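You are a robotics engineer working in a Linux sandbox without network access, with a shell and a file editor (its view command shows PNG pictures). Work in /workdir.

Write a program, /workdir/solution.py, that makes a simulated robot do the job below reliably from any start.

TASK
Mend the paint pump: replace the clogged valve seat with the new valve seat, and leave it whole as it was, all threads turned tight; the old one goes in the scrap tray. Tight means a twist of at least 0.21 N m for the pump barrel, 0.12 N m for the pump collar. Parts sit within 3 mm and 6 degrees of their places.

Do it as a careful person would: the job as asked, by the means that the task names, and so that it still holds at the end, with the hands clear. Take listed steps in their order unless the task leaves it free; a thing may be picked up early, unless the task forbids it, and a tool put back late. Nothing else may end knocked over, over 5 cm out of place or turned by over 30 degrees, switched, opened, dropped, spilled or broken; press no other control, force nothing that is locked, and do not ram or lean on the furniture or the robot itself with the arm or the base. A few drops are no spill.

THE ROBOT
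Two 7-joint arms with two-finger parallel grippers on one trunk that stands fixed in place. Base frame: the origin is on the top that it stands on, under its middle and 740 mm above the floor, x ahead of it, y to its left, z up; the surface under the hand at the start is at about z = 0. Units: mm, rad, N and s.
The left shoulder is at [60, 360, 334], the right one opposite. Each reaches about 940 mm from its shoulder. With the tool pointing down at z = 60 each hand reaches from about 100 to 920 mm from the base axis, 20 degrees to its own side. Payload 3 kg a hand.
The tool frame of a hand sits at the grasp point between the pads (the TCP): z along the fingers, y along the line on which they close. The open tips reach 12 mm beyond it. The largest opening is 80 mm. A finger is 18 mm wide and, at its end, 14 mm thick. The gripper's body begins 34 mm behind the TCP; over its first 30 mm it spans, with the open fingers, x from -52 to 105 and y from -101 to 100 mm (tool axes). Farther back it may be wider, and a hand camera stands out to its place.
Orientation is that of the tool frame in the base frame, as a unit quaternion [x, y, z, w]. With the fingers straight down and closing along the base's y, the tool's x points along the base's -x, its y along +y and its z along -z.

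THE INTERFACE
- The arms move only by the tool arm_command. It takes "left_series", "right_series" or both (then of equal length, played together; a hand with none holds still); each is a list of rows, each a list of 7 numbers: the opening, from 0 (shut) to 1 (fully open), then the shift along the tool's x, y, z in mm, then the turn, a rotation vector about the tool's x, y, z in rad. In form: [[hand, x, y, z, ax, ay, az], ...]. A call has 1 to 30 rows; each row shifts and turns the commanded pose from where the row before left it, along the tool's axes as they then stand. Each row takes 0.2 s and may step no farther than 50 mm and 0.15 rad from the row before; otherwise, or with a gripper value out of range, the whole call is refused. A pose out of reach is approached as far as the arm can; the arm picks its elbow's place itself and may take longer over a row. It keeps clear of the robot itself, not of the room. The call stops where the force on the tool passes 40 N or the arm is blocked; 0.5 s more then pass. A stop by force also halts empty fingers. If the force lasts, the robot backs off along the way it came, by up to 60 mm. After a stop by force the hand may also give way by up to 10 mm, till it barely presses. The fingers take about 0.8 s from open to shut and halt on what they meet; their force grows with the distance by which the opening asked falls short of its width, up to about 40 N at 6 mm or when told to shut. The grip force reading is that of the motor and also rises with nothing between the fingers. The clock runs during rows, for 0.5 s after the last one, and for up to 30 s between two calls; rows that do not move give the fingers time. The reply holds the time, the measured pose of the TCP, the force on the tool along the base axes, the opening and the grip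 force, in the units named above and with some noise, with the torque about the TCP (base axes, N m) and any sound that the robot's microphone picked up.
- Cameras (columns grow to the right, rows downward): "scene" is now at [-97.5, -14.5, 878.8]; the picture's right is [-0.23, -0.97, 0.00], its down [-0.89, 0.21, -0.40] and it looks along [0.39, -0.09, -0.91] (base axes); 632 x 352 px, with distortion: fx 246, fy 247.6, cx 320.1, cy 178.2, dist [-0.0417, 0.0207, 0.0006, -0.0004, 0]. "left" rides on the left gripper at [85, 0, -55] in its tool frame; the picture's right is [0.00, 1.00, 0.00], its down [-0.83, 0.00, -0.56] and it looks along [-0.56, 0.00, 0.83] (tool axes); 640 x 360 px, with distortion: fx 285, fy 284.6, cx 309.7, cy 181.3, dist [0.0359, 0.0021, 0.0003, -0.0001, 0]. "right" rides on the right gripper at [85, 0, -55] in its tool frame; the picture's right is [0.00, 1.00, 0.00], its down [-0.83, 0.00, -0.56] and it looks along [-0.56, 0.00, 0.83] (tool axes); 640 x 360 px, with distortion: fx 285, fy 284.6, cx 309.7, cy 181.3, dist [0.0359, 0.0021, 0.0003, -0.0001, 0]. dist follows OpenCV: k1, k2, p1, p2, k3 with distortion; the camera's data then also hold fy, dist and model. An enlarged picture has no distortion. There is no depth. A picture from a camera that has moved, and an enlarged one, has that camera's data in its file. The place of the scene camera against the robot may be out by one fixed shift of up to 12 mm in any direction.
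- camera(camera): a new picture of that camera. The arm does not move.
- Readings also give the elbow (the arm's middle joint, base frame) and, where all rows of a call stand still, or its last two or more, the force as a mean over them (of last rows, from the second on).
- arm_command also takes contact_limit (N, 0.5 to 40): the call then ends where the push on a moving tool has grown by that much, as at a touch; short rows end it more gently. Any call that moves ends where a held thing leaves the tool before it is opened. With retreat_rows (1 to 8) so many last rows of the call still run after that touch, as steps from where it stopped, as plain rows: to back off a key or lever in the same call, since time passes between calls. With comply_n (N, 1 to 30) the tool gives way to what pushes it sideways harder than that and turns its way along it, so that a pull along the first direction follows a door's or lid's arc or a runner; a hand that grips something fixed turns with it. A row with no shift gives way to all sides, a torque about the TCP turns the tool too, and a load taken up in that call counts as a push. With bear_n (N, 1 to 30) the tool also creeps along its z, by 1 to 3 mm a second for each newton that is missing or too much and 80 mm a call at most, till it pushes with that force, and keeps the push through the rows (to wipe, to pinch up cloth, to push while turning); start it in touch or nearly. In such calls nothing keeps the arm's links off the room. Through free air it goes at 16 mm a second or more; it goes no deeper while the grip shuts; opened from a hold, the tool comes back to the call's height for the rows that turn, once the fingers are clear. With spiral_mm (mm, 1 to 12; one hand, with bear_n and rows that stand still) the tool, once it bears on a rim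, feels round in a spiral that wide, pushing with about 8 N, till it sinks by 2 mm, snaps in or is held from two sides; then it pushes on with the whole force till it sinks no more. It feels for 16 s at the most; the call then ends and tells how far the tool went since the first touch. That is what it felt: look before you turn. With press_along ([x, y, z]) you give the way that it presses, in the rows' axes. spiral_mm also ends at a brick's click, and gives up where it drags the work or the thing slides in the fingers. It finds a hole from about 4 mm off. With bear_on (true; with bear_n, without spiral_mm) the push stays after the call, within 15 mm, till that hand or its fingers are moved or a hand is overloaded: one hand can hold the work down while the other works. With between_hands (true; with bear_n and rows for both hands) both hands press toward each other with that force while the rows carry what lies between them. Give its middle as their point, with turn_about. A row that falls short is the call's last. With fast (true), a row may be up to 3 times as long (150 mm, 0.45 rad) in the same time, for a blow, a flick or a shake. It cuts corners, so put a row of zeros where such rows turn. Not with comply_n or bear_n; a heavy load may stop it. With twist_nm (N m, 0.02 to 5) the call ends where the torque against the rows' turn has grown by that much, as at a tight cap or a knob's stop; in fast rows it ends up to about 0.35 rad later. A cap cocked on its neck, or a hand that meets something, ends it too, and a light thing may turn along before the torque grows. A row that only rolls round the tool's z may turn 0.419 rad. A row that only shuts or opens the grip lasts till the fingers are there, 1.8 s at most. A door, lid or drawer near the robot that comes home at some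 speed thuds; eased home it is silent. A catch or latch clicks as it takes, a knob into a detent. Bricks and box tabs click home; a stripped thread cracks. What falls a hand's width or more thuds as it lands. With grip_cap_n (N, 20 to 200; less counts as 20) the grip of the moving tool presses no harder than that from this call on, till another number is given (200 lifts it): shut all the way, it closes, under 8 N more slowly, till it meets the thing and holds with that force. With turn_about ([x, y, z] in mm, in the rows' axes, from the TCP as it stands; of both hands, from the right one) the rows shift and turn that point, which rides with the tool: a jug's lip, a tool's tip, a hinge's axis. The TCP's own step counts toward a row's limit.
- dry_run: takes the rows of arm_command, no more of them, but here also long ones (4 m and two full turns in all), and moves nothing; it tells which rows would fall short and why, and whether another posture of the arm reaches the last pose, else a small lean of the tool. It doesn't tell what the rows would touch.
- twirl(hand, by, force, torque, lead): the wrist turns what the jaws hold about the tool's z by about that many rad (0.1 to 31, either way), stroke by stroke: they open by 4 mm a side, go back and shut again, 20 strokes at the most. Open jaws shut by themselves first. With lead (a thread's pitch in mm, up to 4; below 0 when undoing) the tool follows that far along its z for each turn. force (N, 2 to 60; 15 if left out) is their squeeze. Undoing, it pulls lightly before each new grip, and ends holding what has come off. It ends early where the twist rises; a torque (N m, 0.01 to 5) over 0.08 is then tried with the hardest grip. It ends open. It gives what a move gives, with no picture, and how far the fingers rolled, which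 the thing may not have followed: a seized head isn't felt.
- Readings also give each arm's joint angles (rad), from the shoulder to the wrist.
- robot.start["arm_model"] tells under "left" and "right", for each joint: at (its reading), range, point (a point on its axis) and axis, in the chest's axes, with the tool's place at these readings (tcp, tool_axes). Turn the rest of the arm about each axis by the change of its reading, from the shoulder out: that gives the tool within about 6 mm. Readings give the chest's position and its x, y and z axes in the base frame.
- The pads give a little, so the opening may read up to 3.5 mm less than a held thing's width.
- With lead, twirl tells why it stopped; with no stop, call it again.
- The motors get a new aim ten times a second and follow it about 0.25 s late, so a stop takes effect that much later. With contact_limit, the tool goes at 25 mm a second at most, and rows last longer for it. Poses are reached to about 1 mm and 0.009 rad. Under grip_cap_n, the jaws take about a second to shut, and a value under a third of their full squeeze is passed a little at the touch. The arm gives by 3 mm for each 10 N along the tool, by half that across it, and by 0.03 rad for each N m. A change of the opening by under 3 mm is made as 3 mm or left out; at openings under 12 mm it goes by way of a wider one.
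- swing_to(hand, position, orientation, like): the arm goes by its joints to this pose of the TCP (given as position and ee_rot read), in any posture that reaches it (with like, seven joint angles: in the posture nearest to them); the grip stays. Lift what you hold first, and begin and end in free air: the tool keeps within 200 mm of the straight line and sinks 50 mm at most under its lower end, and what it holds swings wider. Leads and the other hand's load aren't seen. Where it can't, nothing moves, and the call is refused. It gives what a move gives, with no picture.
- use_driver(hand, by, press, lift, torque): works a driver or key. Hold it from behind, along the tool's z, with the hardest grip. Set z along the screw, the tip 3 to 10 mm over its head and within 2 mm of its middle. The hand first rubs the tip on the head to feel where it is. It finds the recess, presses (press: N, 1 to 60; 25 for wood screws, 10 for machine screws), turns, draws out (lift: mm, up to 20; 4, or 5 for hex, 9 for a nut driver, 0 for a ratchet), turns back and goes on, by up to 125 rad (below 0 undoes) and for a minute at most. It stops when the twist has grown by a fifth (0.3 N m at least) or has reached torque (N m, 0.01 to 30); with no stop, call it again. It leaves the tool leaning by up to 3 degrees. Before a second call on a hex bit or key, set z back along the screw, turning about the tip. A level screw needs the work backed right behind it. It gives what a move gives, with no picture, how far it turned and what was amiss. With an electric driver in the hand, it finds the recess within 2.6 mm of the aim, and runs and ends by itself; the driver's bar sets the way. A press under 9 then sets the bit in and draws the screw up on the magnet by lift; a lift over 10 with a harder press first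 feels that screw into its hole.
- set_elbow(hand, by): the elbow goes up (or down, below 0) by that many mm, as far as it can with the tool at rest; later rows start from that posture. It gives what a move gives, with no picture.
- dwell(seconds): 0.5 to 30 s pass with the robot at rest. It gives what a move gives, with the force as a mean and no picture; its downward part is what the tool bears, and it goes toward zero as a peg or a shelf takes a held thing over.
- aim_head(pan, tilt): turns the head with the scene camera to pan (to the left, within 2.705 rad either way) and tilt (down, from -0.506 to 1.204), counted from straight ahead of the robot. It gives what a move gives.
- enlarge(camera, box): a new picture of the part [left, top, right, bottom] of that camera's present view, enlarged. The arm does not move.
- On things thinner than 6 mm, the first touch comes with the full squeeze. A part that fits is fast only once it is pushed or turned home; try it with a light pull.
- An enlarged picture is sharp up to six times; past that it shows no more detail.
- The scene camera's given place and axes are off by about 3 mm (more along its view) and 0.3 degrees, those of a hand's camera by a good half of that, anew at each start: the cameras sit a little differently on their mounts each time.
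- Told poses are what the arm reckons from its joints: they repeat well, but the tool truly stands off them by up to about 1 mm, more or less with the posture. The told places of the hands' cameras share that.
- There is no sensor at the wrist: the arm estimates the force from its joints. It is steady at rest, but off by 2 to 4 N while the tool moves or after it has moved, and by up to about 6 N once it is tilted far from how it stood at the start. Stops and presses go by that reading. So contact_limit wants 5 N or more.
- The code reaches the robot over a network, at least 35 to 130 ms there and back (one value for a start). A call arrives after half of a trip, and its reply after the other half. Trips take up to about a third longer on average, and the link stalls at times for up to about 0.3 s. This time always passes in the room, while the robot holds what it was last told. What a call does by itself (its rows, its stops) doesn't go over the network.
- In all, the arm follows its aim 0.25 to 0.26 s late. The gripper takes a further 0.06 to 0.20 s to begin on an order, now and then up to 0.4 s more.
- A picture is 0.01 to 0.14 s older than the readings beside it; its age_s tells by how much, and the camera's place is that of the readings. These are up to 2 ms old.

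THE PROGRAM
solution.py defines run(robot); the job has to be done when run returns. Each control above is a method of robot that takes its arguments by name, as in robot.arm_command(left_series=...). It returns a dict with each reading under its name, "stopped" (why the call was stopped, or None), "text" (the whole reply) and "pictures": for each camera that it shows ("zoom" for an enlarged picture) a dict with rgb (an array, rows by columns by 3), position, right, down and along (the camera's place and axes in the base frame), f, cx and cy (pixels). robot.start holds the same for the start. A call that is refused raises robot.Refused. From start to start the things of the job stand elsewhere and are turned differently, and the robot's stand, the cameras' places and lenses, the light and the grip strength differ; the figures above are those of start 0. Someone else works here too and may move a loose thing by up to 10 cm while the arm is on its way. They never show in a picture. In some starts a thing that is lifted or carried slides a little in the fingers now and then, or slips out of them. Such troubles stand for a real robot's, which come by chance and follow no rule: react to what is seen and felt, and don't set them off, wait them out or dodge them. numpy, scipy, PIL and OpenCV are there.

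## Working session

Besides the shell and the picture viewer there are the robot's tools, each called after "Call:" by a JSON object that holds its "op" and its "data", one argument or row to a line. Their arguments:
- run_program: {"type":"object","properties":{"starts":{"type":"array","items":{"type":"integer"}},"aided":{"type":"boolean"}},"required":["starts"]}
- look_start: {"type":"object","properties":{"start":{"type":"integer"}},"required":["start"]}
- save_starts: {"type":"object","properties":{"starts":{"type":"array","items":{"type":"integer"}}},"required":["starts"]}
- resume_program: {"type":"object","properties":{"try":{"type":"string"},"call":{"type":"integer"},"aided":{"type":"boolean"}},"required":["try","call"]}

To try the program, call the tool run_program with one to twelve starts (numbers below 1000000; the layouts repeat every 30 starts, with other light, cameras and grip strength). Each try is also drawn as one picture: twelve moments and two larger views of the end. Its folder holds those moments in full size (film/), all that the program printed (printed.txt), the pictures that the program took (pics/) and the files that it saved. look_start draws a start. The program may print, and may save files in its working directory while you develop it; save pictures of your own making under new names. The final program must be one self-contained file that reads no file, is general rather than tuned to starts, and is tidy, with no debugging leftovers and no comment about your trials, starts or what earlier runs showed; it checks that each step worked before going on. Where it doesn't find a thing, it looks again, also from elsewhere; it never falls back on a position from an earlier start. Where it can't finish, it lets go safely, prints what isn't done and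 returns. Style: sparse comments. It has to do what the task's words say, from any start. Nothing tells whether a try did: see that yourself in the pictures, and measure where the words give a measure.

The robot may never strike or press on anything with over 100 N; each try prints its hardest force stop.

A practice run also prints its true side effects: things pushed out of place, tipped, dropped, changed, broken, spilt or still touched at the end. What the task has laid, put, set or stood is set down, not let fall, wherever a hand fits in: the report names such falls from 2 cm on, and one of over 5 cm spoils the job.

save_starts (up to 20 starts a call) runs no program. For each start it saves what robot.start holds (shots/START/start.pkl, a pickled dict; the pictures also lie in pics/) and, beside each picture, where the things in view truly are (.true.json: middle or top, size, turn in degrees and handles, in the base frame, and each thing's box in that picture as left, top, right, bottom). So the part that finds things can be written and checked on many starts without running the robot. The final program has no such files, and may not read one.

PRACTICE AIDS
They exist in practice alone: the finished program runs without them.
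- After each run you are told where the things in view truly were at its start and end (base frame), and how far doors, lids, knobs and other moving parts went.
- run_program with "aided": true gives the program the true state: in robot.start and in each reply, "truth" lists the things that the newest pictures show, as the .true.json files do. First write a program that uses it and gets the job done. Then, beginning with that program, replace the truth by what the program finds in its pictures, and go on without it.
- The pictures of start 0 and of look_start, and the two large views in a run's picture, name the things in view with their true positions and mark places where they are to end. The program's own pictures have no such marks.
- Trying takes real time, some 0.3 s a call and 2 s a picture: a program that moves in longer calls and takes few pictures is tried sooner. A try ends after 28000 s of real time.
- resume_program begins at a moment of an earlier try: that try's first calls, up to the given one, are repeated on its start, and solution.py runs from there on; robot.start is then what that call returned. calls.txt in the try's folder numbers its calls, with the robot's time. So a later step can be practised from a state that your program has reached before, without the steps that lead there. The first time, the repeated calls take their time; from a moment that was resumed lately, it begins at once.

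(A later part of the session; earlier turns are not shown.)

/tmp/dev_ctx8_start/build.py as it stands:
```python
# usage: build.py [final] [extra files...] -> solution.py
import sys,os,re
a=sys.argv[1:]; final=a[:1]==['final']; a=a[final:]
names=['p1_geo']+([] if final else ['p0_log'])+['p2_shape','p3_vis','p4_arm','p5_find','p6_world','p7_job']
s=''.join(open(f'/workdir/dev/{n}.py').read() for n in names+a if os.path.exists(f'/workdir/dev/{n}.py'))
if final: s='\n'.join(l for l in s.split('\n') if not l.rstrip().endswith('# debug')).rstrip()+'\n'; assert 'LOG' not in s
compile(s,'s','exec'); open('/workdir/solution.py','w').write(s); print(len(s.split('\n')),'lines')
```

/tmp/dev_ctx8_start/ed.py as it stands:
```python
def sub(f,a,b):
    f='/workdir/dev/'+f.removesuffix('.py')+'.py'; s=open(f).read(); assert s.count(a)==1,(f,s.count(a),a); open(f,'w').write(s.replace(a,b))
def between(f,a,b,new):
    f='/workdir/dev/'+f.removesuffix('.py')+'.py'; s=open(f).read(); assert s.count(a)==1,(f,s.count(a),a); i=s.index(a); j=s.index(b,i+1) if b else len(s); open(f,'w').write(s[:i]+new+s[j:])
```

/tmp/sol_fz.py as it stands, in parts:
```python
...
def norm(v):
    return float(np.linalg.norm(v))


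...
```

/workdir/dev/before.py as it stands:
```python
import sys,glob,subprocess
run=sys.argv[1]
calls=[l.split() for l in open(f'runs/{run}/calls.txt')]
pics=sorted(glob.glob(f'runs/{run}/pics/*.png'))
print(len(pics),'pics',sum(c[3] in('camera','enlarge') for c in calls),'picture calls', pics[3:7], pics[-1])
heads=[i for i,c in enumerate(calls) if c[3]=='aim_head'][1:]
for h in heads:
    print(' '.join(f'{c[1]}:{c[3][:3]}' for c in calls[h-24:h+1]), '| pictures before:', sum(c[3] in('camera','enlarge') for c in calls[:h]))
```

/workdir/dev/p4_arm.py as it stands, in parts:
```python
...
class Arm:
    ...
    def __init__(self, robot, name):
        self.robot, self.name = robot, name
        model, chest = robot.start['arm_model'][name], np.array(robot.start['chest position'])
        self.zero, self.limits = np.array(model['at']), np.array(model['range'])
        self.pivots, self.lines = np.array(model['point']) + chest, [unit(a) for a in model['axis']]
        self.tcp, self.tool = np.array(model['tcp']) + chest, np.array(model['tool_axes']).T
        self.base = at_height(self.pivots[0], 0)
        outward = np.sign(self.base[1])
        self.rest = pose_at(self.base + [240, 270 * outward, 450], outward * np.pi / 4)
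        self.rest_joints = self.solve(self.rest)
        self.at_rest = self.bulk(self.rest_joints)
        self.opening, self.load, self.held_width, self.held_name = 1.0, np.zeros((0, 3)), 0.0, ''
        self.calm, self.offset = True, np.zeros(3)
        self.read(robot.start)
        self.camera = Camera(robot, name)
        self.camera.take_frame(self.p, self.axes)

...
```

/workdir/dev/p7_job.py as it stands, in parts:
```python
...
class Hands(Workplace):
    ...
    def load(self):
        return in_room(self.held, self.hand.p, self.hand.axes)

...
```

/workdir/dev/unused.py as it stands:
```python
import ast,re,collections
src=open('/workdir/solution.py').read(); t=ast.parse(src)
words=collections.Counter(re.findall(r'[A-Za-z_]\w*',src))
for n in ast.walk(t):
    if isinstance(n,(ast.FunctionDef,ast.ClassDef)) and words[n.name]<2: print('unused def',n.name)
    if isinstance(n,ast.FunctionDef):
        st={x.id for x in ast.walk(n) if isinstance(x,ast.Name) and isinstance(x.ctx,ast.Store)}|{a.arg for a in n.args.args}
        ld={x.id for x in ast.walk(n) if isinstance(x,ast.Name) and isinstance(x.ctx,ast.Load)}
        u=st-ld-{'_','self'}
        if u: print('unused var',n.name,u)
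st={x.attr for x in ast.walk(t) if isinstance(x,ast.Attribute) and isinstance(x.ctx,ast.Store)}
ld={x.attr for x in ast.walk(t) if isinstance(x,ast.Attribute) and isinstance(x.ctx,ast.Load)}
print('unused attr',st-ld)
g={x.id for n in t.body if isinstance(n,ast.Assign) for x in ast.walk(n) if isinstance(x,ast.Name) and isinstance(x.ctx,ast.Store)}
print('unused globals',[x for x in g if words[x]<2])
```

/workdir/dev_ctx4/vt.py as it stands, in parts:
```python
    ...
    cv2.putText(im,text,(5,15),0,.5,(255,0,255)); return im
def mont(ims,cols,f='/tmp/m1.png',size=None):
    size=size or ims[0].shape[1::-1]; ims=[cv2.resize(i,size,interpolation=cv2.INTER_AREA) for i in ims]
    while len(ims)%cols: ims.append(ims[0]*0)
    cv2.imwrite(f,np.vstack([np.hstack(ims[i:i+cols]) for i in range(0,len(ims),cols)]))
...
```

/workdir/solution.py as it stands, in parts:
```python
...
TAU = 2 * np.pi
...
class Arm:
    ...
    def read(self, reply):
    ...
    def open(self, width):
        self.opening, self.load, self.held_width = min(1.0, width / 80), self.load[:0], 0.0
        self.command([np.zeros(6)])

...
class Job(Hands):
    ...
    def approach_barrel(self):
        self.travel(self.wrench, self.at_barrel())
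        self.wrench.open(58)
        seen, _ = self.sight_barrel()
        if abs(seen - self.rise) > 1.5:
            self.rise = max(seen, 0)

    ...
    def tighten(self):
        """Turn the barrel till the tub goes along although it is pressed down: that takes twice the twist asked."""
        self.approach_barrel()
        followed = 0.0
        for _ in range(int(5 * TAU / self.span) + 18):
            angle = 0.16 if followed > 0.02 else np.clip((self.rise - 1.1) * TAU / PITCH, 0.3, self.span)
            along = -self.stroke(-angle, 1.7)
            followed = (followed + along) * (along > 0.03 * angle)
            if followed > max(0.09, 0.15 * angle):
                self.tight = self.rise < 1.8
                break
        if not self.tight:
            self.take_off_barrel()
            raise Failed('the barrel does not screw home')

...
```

```bash
cd /workdir && python3 - <<'E'
exec(open('dev/ed.py').read())
sub('p7_job','''        """Turn the barrel till the tub goes along although it is pressed down: that takes twice the twist asked."""
        self.approach_barrel()
        followed = 0.0
        for _ in range(int(5 * TAU / self.span) + 18):
''','''        """Turn the barrel till the pressed-down tub goes along, or the fingers slide round the seated barrel.

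        Either takes more twist than is asked.
        """
        self.approach_barrel()
        followed, seated = 0.0, 0.0
        for _ in range(int(5 * TAU / self.span) + 26):
''')
sub('p7_job','''            if followed > max(0.09, 0.15 * angle):
''','''            seated += angle * (self.rise < 0.9)
            if followed > max(0.09, 0.15 * angle) or seated > 4.2:
''')
E
python3 dev/build.py && SOL=/workdir/solution.py OMP_NUM_THREADS=1 timeout 400 python3 dev/fake.py 0 5 2>&1 | cut -c1-200; python3 dev/build.py final && awk 'length>120' solution.py | wc -l; grep -c LOG solution.py; python3 dev/unused.py; diff dev/final_045.py solution.py
```

```text
2213 lines
Done: the new seat is fitted, the threads are tight and the old seat is in the tray.
0 ok calls 236 sim 588 cpu 16 strokes l [ 80 150] parking [410 270 0] [80 65] cag l [60 0 0] pop l [60 0 0] old l [60 0 0] new l [30 0 0] pop l [30 0 0] cag l [30 0 0] barrel l [80 65]
Done: the new seat is fitted, the threads are tight and the old seat is in the tray.
5 ok calls 238 sim 605 cpu 17 strokes l [ 80 150] parking [440 240 0] [80 65] cag l [60 0 0] pop l [60 0 0] old l [60 0 0] new l [165 0 0] pop l [195 0 0] cag l [195 0 0] barrel l [80 65]
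2122 lines
0
0
unused attr set()
unused globals []
1001c1001
<         """Go to a pose if there is a clear way."""
---
>         """Go to a pose if there is a clear way; anew from rest if the elbow has strayed too far for it."""
1004c1004
<         if not there and abs(arm.joints[2]) > 1:
---
>         if abs(arm.joints[2]) > 1 and (not there or abs(arm.joints[0]) > arm.limits[0, 1] - 0.35):
1349a1350,1355
>     @staticmethod
>     def hidden(points, arm, pose, things):
>         """The share of the points that things hide from the hand's camera in a pose."""
>         eye = pose[:3] + tool_down(*pose[3:]) @ arm.camera.frame.eye
>         return np.any([thing.hides(points, eye) for thing in things], 0).mean()
> 
1351c1357,1358
<         """Ways to bring a held body to one of the spots (a merit and a point), with the tool at a tilt."""
---
>         """Ways to bring a held body to one of the spots (a merit and a point), and see it, with the tool at a tilt."""
>         loose = [part.body for part in self.parts if part.body and not part.fitted]
1356c1363,1365
<                 yield room + merit - abs(wrap(side - arm.pose[3])), point, side
---
>                 hidden = self.hidden(point + UP * 8 + disc(15, 5), arm, shifted(pose, UP * 12), loose)
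>                 if hidden < 0.3:
>                     yield room + merit - 20 * hidden - abs(wrap(side - arm.pose[3])), point, side
1394,1395c1403
<                         eye = hover[:3] + tool_down(*hover[3:]) @ arm.camera.frame.eye
<                         hidden = np.any([thing.hides(part.body.skin(), eye) for thing in others], 0).mean()
---
>                         hidden = self.hidden(part.body.skin(), arm, hover, others)
1939c1947,1950
<         """Turn the barrel till the tub goes along although it is pressed down: that takes twice the twist asked."""
---
>         """Turn the barrel till the pressed-down tub goes along, or the fingers slide round the seated barrel.
> 
>         Either takes more twist than is asked.
>         """
1941,1942c1952,1953
<         followed = 0.0
<         for _ in range(int(5 * TAU / self.span) + 18):
---
>         followed, seated = 0.0, 0.0
>         for _ in range(int(5 * TAU / self.span) + 26):
1946c1957,1958
<             if followed > max(0.09, 0.15 * angle):
---
>             seated += angle * (self.rise < 0.9)
>             if followed > max(0.09, 0.15 * angle) or seated > 4.2:
```

Call:
{"op": "run_program", "data": {
  "starts": [300,302,304,306,308,310,312,315,317,319,322,323],
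  "aided": false
}}

```text
start 300: the program ran to its end; ended at 850 s after 589 calls; force stops 0; side effects: none; picture: runs/048_start300/film.png
truly, at the start (base frame, mm): valve seat middle [371.0, -109.0, 10.0], turned 58.0 degrees; pump barrel middle [350.0, 100.0, 178.0], turned -90.0 degrees; pump collar middle [350.0, 100.0, 222.0], turned -90.0 degrees; pump head middle [350.0, 79.0, 270.0], turned -90.0 degrees; pump scrap top [188.0, -114.0, 4.0], turned -144.0 degrees; leaflet middle [615.0, 11.0, 133.0], turned -88.0 degrees; paint tub middle [350.0, 100.0, 72.0], turned -90.0 degrees
truly, at the end (base frame, mm): pump plunger middle [353.0, 103.0, 236.0], turned -96.0 degrees; pump barrel middle [353.0, 103.0, 178.0], turned 53.0 degrees; pump collar middle [353.0, 103.0, 222.0], turned 53.0 degrees; pump head middle [351.0, 83.0, 270.0], turned -96.0 degrees; clogged valve seat middle [186.0, -114.0, 14.0], turned -58.0 degrees; pump scrap top [188.0, -114.0, 4.0], turned -144.0 degrees
Done: the new seat is fitted, the threads are tight and the old seat is in the tray.

start 302: the program ran to its end; ended at 967 s after 644 calls; force stops 0; side effects: none; picture: runs/048_start302/film.png
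truly, at the start (base frame, mm): pump barrel middle [250.0, 100.0, 178.0], turned -90.0 degrees; pump collar middle [250.0, 100.0, 222.0], turned -90.0 degrees; pump head middle [250.0, 79.0, 270.0], turned -90.0 degrees; pump scrap top [291.0, -91.0, 4.0], turned -110.0 degrees; leaflet middle [531.0, 25.0, 133.0], turned -94.0 degrees
truly, at the end (base frame, mm): pump plunger middle [251.0, 104.0, 236.0], turned -97.0 degrees; pump barrel middle [252.0, 104.0, 178.0], turned 47.0 degrees; pump collar middle [252.0, 104.0, 222.0], turned 47.0 degrees; pump head middle [249.0, 84.0, 270.0], turned -97.0 degrees; clogged valve seat middle [293.0, -92.0, 14.0], turned -78.0 degrees; pump scrap top [291.0, -91.0, 4.0], turned -110.0 degrees
Done: the new seat is fitted, the threads are tight and the old seat is in the tray.

start 304: the program ran to its end; ended at 1324 s after 946 calls; force stops 0; side effects: none; picture: runs/048_start304/film.png
truly, at the start (base frame, mm): valve seat middle [331.0, 19.0, 10.0], turned -172.0 degrees; pump barrel middle [300.0, 150.0, 178.0], turned -90.0 degrees; pump collar middle [300.0, 150.0, 222.0], turned -90.0 degrees; pump head middle [300.0, 129.0, 270.0], turned -90.0 degrees; pump scrap top [245.0, -118.0, 4.0], turned -129.0 degrees; leaflet middle [499.0, -31.0, 133.0], turned -89.0 degrees
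truly, at the end (base frame, mm): pump plunger middle [302.0, 149.0, 236.0], turned -102.0 degrees; pump barrel middle [302.0, 150.0, 178.0], turned 43.0 degrees; pump collar middle [302.0, 150.0, 222.0], turned 43.0 degrees; pump head middle [297.0, 129.0, 270.0], turned -102.0 degrees; clogged valve seat middle [243.0, -120.0, 14.0], turned -90.0 degrees; pump scrap top [245.0, -118.0, 4.0], turned -129.0 degrees
Done: the new seat is fitted, the threads are tight and the old seat is in the tray.

start 306: the program ran to its end; ended at 893 s after 603 calls; force stops 0; side effects: none; picture: runs/048_start306/film.png
truly, at the start (base frame, mm): valve seat middle [169.0, 157.0, 10.0], turned 17.0 degrees; pump barrel middle [300.0, 150.0, 178.0], turned -90.0 degrees; pump collar middle [300.0, 150.0, 222.0], turned -90.0 degrees; pump head middle [300.0, 129.0, 270.0], turned -90.0 degrees; pump scrap top [174.0, -61.0, 4.0], turned -166.0 degrees; paint tub middle [300.0, 150.0, 72.0], turned -90.0 degrees; leaflet middle [562.0, -113.0, 133.0], turned -99.0 degrees
truly, at the end (base frame, mm): pump plunger middle [303.0, 151.0, 236.0], turned -98.0 degrees; pump barrel middle [303.0, 151.0, 178.0], turned 43.0 degrees; pump collar middle [303.0, 151.0, 222.0], turned 43.0 degrees; pump head middle [300.0, 131.0, 270.0], turned -98.0 degrees; clogged valve seat middle [174.0, -63.0, 14.0], turned -46.0 degrees; pump scrap top [174.0, -61.0, 4.0], turned -166.0 degrees
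Done: the new seat is fitted, the threads are tight and the old seat is in the tray.

start 308: the program ran to its end; ended at 896 s after 641 calls; force stops 0; side effects: none; picture: runs/048_start308/film.png
truly, at the start (base frame, mm): valve seat middle [272.0, -28.0, 10.0], turned 150.0 degrees; pump barrel middle [350.0, 100.0, 178.0], turned -90.0 degrees; pump collar middle [350.0, 100.0, 222.0], turned -90.0 degrees; pump head middle [350.0, 79.0, 270.0], turned -90.0 degrees; pump scrap top [330.0, -179.0, 4.0], turned 143.0 degrees; leaflet middle [612.0, -47.0, 133.0], turned -81.0 degrees; easel back leg middle [953.0, 301.0, 553.0], turned to -0.0 degrees (shut 0.0, open 30.0)
truly, at the end (base frame, mm): pump plunger middle [350.0, 102.0, 236.0], turned -97.0 degrees; pump barrel middle [350.0, 102.0, 178.0], turned 50.0 degrees; pump collar middle [350.0, 102.0, 222.0], turned 50.0 degrees; pump head middle [348.0, 82.0, 270.0], turned -97.0 degrees; clogged valve seat middle [330.0, -180.0, 14.0], turned -104.0 degrees; pump scrap top [330.0, -179.0, 4.0], turned 143.0 degrees
truly, parts that move: easel back leg turns from 0 (shut) to 30 (open) degrees: -0 at the start, -0 to -0 on the way, -0 at the end
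Done: the new seat is fitted, the threads are tight and the old seat is in the tray.

start 310: the program ran to its end; ended at 943 s after 618 calls; force stops 0; side effects: none; picture: runs/048_start310/film.png
truly, at the start (base frame, mm): valve seat middle [116.0, -48.0, 10.0], turned -39.0 degrees; pump barrel middle [200.0, 100.0, 178.0], turned -90.0 degrees; pump collar middle [200.0, 100.0, 222.0], turned -90.0 degrees; pump head middle [200.0, 79.0, 270.0], turned -90.0 degrees; pump scrap top [186.0, -194.0, 4.0], turned -106.0 degrees; easel back leg middle [803.0, 300.0, 553.0], turned to -0.0 degrees (shut 0.0, open 30.0); table easel middle [816.0, 448.0, 605.0], turned 175.0 degrees; leaflet middle [451.0, -212.0, 133.0], turned -94.0 degrees
truly, at the end (base frame, mm): pump plunger middle [204.0, 97.0, 236.0], turned -97.0 degrees; pump barrel middle [203.0, 98.0, 178.0], turned 103.0 degrees; pump collar middle [203.0, 98.0, 222.0], turned 103.0 degrees; pump head middle [201.0, 77.0, 270.0], turned -97.0 degrees; clogged valve seat middle [188.0, -193.0, 14.0], turned 20.0 degrees; pump scrap top [186.0, -194.0, 4.0], turned -106.0 degrees
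truly, parts that move: easel back leg turns from 0 (shut) to 30 (open) degrees: -0 at the start, -0 to -0 on the way, -0 at the end
Done: the new seat is fitted, the threads are tight and the old seat is in the tray.

start 312: the program ran to its end; ended at 934 s after 622 calls; force stops 0; side effects: none; picture: runs/048_start312/film.png
truly, at the start (base frame, mm): valve seat middle [180.0, -14.0, 10.0], turned -137.0 degrees; pump barrel middle [300.0, 150.0, 178.0], turned -90.0 degrees; pump collar middle [300.0, 150.0, 222.0], turned -90.0 degrees; pump head middle [300.0, 129.0, 270.0], turned -90.0 degrees; pump scrap top [175.0, -167.0, 4.0], turned -91.0 degrees; leaflet middle [532.0, -7.0, 133.0], turned -90.0 degrees; paint tub middle [300.0, 150.0, 72.0], turned -90.0 degrees
truly, at the end (base frame, mm): pump plunger middle [302.0, 152.0, 236.0], turned -98.0 degrees; pump barrel middle [302.0, 152.0, 178.0], turned -169.0 degrees; pump collar middle [302.0, 152.0, 222.0], turned -169.0 degrees; pump head middle [299.0, 132.0, 270.0], turned -98.0 degrees; clogged valve seat middle [174.0, -169.0, 14.0], turned -90.0 degrees; pump scrap top [175.0, -167.0, 4.0], turned -91.0 degrees
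Done: the new seat is fitted, the threads are tight and the old seat is in the tray.

start 315: the program ran to its end; ended at 861 s after 576 calls; force stops 0; side effects: none; picture: runs/048_start315/film.png
truly, at the start (base frame, mm): valve seat middle [245.0, -48.0, 10.0], turned -139.0 degrees; pump barrel middle [350.0, 100.0, 178.0], turned -90.0 degrees; pump collar middle [350.0, 100.0, 222.0], turned -90.0 degrees; pump head middle [350.0, 79.0, 270.0], turned -90.0 degrees; pump scrap top [358.0, -179.0, 4.0], turned -83.0 degrees; leaflet middle [616.0, -71.0, 133.0], turned -98.0 degrees; paint tub middle [350.0, 100.0, 72.0], turned -90.0 degrees
truly, at the end (base frame, mm): pump plunger middle [354.0, 97.0, 236.0], turned -107.0 degrees; pump barrel middle [353.0, 97.0, 178.0], turned 39.0 degrees; pump collar middle [353.0, 97.0, 222.0], turned 39.0 degrees; pump head middle [348.0, 77.0, 270.0], turned -107.0 degrees; clogged valve seat middle [362.0, -183.0, 14.0], turned -101.0 degrees; pump scrap top [358.0, -179.0, 4.0], turned -83.0 degrees
Done: the new seat is fitted, the threads are tight and the old seat is in the tray.

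start 317: the program ran to its end; ended at 835 s after 579 calls; force stops 0; side effects: none; picture: runs/048_start317/film.png
truly, at the start (base frame, mm): valve seat middle [344.0, -12.0, 10.0], turned -113.0 degrees; pump barrel middle [300.0, 150.0, 178.0], turned -90.0 degrees; pump collar middle [300.0, 150.0, 222.0], turned -90.0 degrees; pump head middle [300.0, 129.0, 270.0], turned -90.0 degrees; pump scrap top [328.0, -185.0, 4.0], turned -64.0 degrees; paint tub middle [300.0, 150.0, 72.0], turned -90.0 degrees; leaflet middle [555.0, 61.0, 133.0], turned -100.0 degrees
truly, at the end (base frame, mm): pump plunger middle [302.0, 151.0, 236.0], turned -99.0 degrees; pump barrel middle [302.0, 152.0, 178.0], turned 44.0 degrees; pump collar middle [302.0, 152.0, 222.0], turned 44.0 degrees; pump head middle [299.0, 131.0, 270.0], turned -99.0 degrees; clogged valve seat middle [329.0, -186.0, 14.0], turned -90.0 degrees; pump scrap top [328.0, -185.0, 4.0], turned -64.0 degrees
Done: the new seat is fitted, the threads are tight and the old seat is in the tray.

start 319: the program ran to its end; ended at 764 s after 529 calls; force stops 0; side effects: none; picture: runs/048_start319/film.png
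truly, at the start (base frame, mm): valve seat middle [202.0, -109.0, 10.0], turned 68.0 degrees; pump barrel middle [350.0, 150.0, 178.0], turned -90.0 degrees; pump collar middle [350.0, 150.0, 222.0], turned -90.0 degrees; pump head middle [350.0, 129.0, 270.0], turned -90.0 degrees; pump scrap top [336.0, -103.0, 4.0], turned -111.0 degrees; leaflet middle [590.0, -70.0, 133.0], turned -85.0 degrees; easel back leg middle [953.0, 350.0, 553.0], turned to -0.0 degrees (shut 0.0, open 30.0)
truly, at the end (base frame, mm): pump plunger middle [351.0, 153.0, 236.0], turned -99.0 degrees; pump barrel middle [351.0, 153.0, 178.0], turned 48.0 degrees; pump collar middle [351.0, 153.0, 222.0], turned 48.0 degrees; pump head middle [348.0, 132.0, 270.0], turned -99.0 degrees; clogged valve seat middle [334.0, -107.0, 14.0], turned -105.0 degrees; pump scrap top [336.0, -103.0, 4.0], turned -111.0 degrees
truly, parts that move: easel back leg turns from 0 (shut) to 30 (open) degrees: -0 at the start, -0 to -0 on the way, -0 at the end
Done: the new seat is fitted, the threads are tight and the old seat is in the tray.

start 322: the program ran to its end; ended at 903 s after 583 calls; force stops 0; side effects: none; picture: runs/048_start322/film.png
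truly, at the start (base frame, mm): valve seat middle [318.0, -128.0, 10.0], turned 11.0 degrees; pump barrel middle [250.0, 100.0, 178.0], turned -90.0 degrees; pump collar middle [250.0, 100.0, 222.0], turned -90.0 degrees; pump head middle [250.0, 79.0, 270.0], turned -90.0 degrees; pump scrap top [121.0, -174.0, 4.0], turned -114.0 degrees; table easel middle [866.0, 448.0, 605.0], turned 175.0 degrees; leaflet middle [509.0, -19.0, 133.0], turned -93.0 degrees
truly, at the end (base frame, mm): pump plunger middle [251.0, 100.0, 236.0], turned -99.0 degrees; pump barrel middle [250.0, 100.0, 178.0], turned 55.0 degrees; pump collar middle [250.0, 100.0, 222.0], turned 55.0 degrees; pump head middle [248.0, 80.0, 270.0], turned -99.0 degrees; clogged valve seat middle [121.0, -174.0, 14.0], turned -42.0 degrees; pump scrap top [121.0, -174.0, 4.0], turned -114.0 degrees
Done: the new seat is fitted, the threads are tight and the old seat is in the tray.

start 323: the program ran to its end; ended at 902 s after 590 calls; force stops 0; side effects: none; picture: runs/048_start323/film.png
truly, at the start (base frame, mm): valve seat middle [183.0, -18.0, 10.0], turned -99.0 degrees; pump barrel middle [200.0, 100.0, 178.0], turned -90.0 degrees; pump collar middle [200.0, 100.0, 222.0], turned -90.0 degrees; pump head middle [200.0, 79.0, 270.0], turned -90.0 degrees; pump scrap top [153.0, -145.0, 4.0], turned -110.0 degrees; easel back leg middle [803.0, 301.0, 553.0], turned to -0.0 degrees (shut 0.0, open 30.0); table easel middle [816.0, 448.0, 605.0], turned 175.0 degrees; leaflet middle [449.0, 15.0, 133.0], turned -92.0 degrees
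truly, at the end (base frame, mm): pump plunger middle [204.0, 101.0, 236.0], turned -97.0 degrees; pump barrel middle [204.0, 101.0, 178.0], turned 103.0 degrees; pump collar middle [204.0, 101.0, 222.0], turned 103.0 degrees; pump head middle [201.0, 80.0, 270.0], turned -97.0 degrees; clogged valve seat middle [152.0, -145.0, 14.0], turned 122.0 degrees; pump scrap top [153.0, -145.0, 4.0], turned -110.0 degrees
truly, parts that move: easel back leg turns from 0 (shut) to 30 (open) degrees: -0 at the start, -0 to -0 on the way, -0 at the end
Done: the new seat is fitted, the threads are tight and the old seat is in the tray.
```

```bash
cd /workdir && cp solution.py dev/final_048.py; for d in runs/048_*; do echo "$d $(grep aim_head $d/calls.txt | awk '{printf "%s@%s ",$1,$2}')"; done; python3 dev/before.py 048_start304 | cut -c1-420
```

```text
runs/048_start300 9@11.2 
runs/048_start302 9@13.0 
runs/048_start304 9@11.2 
runs/048_start306 9@11.8 
runs/048_start308 9@12.0 
runs/048_start310 9@11.5 
runs/048_start312 9@12.5 
runs/048_start315 9@11.7 
runs/048_start317 9@11.9 
runs/048_start319 9@11.1 
runs/048_start322 9@11.1 
runs/048_start323 9@11.5 
120 pics 117 picture calls ['runs/048_start304/pics/001_left.png', 'runs/048_start304/pics/002_right.png', 'runs/048_start304/pics/011_scene.png', 'runs/048_start304/pics/012_zoom.png'] runs/048_start304/pics/992_zoom.png
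```

View /workdir/runs/048_start304/film.png

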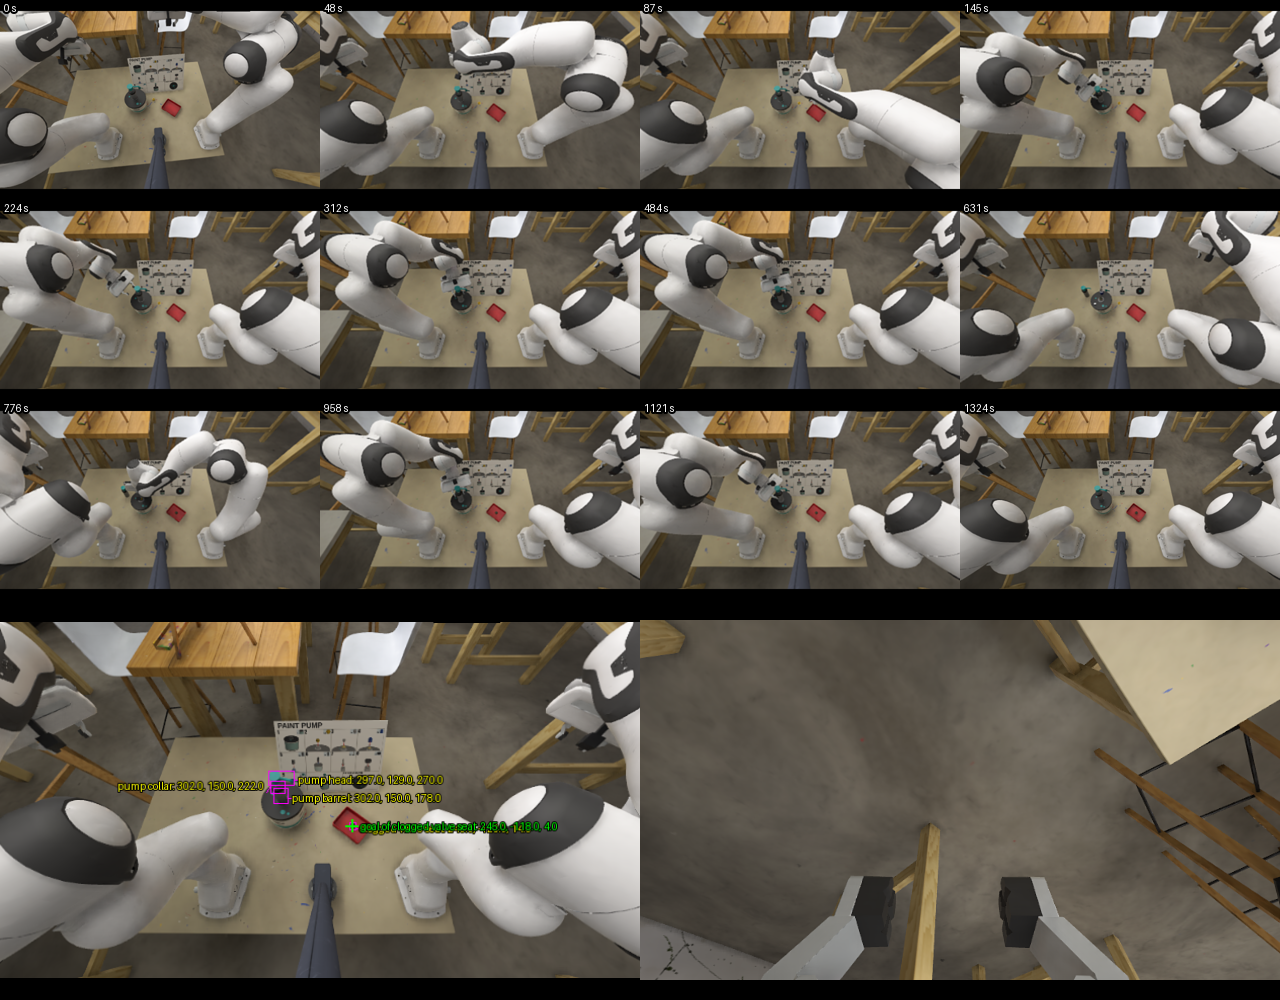

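```bash
cd /workdir && python3 - <<'E'
import glob,json,cv2,numpy as np
tiles=[]
for d in sorted(glob.glob('runs/048_*')):
    fs=sorted(glob.glob(d+'/pics/*_zoom.png')); blue=[];P=[]
    for f in fs:
        im=cv2.imread(f); h,w=im.shape[:2]; c=cv2.cvtColor(im[h//3:2*h//3,w//3:2*w//3],cv2.COLOR_BGR2HSV)
        blue.append(((c[...,0]>105)&(c[...,0]<125)&(c[...,1]>150)&(c[...,2]>40)).mean())
        j=json.load(open(f[:-3]+'json')); P.append(np.array(j['position']))
    k=max(i for i,b in enumerate(blue) if b>0.01)
    first=min(i for i,b in enumerate(blue) if b>0.01 and i>20)
    rep=[fs[i].split('/')[-1][:3] for i in range(first,k) if 0.15<np.linalg.norm(P[i]-P[i+1])<4 and P[i][2]<400]
    print(d[-3:],'repeat looks',rep)
    im=cv2.imread(fs[k]); h,w=im.shape[:2]; t=cv2.resize(im[:,w//2-h//2:w//2+h//2],(250,250)); cv2.putText(t,d[-3:],(4,18),0,0.6,(255,0,255),2); tiles.append(t)
cv2.imwrite('/tmp/m1.png',np.vstack([np.hstack(tiles[:6]),np.hstack(tiles[6:])]))
E
```

```text
300 repeat looks ['295']
302 repeat looks ['291']
304 repeat looks []
306 repeat looks []
308 repeat looks ['283']
310 repeat looks []
312 repeat looks ['366', '373', '383']
315 repeat looks ['269']
317 repeat looks []
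319 repeat looks ['280']
322 repeat looks []
323 repeat looks []
```

View /tmp/m1.png

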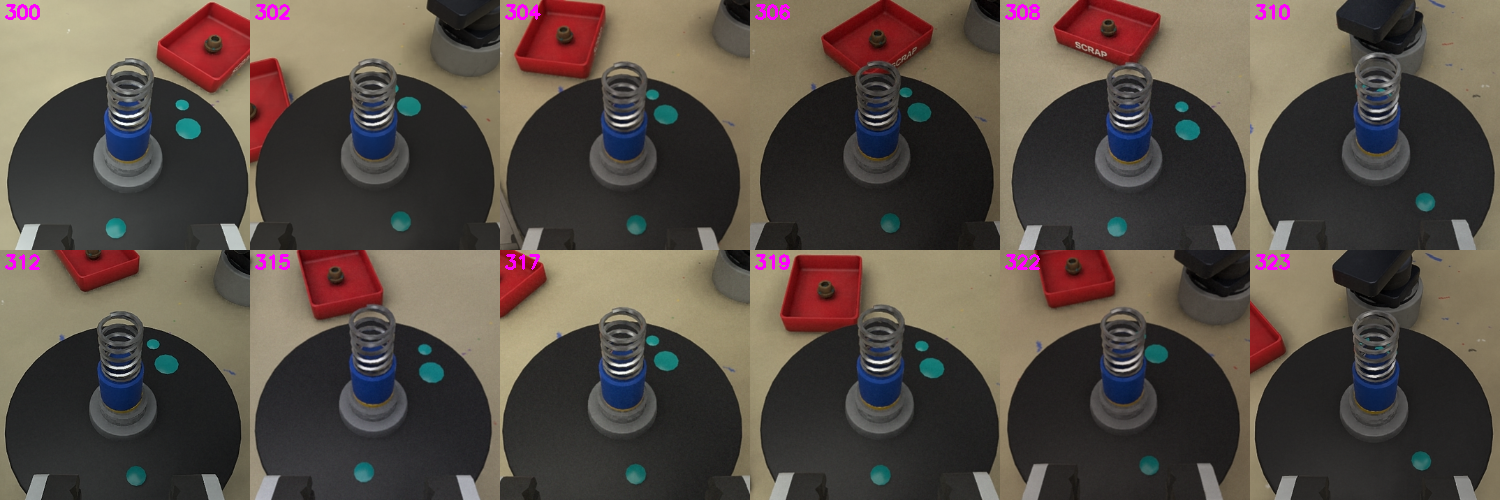

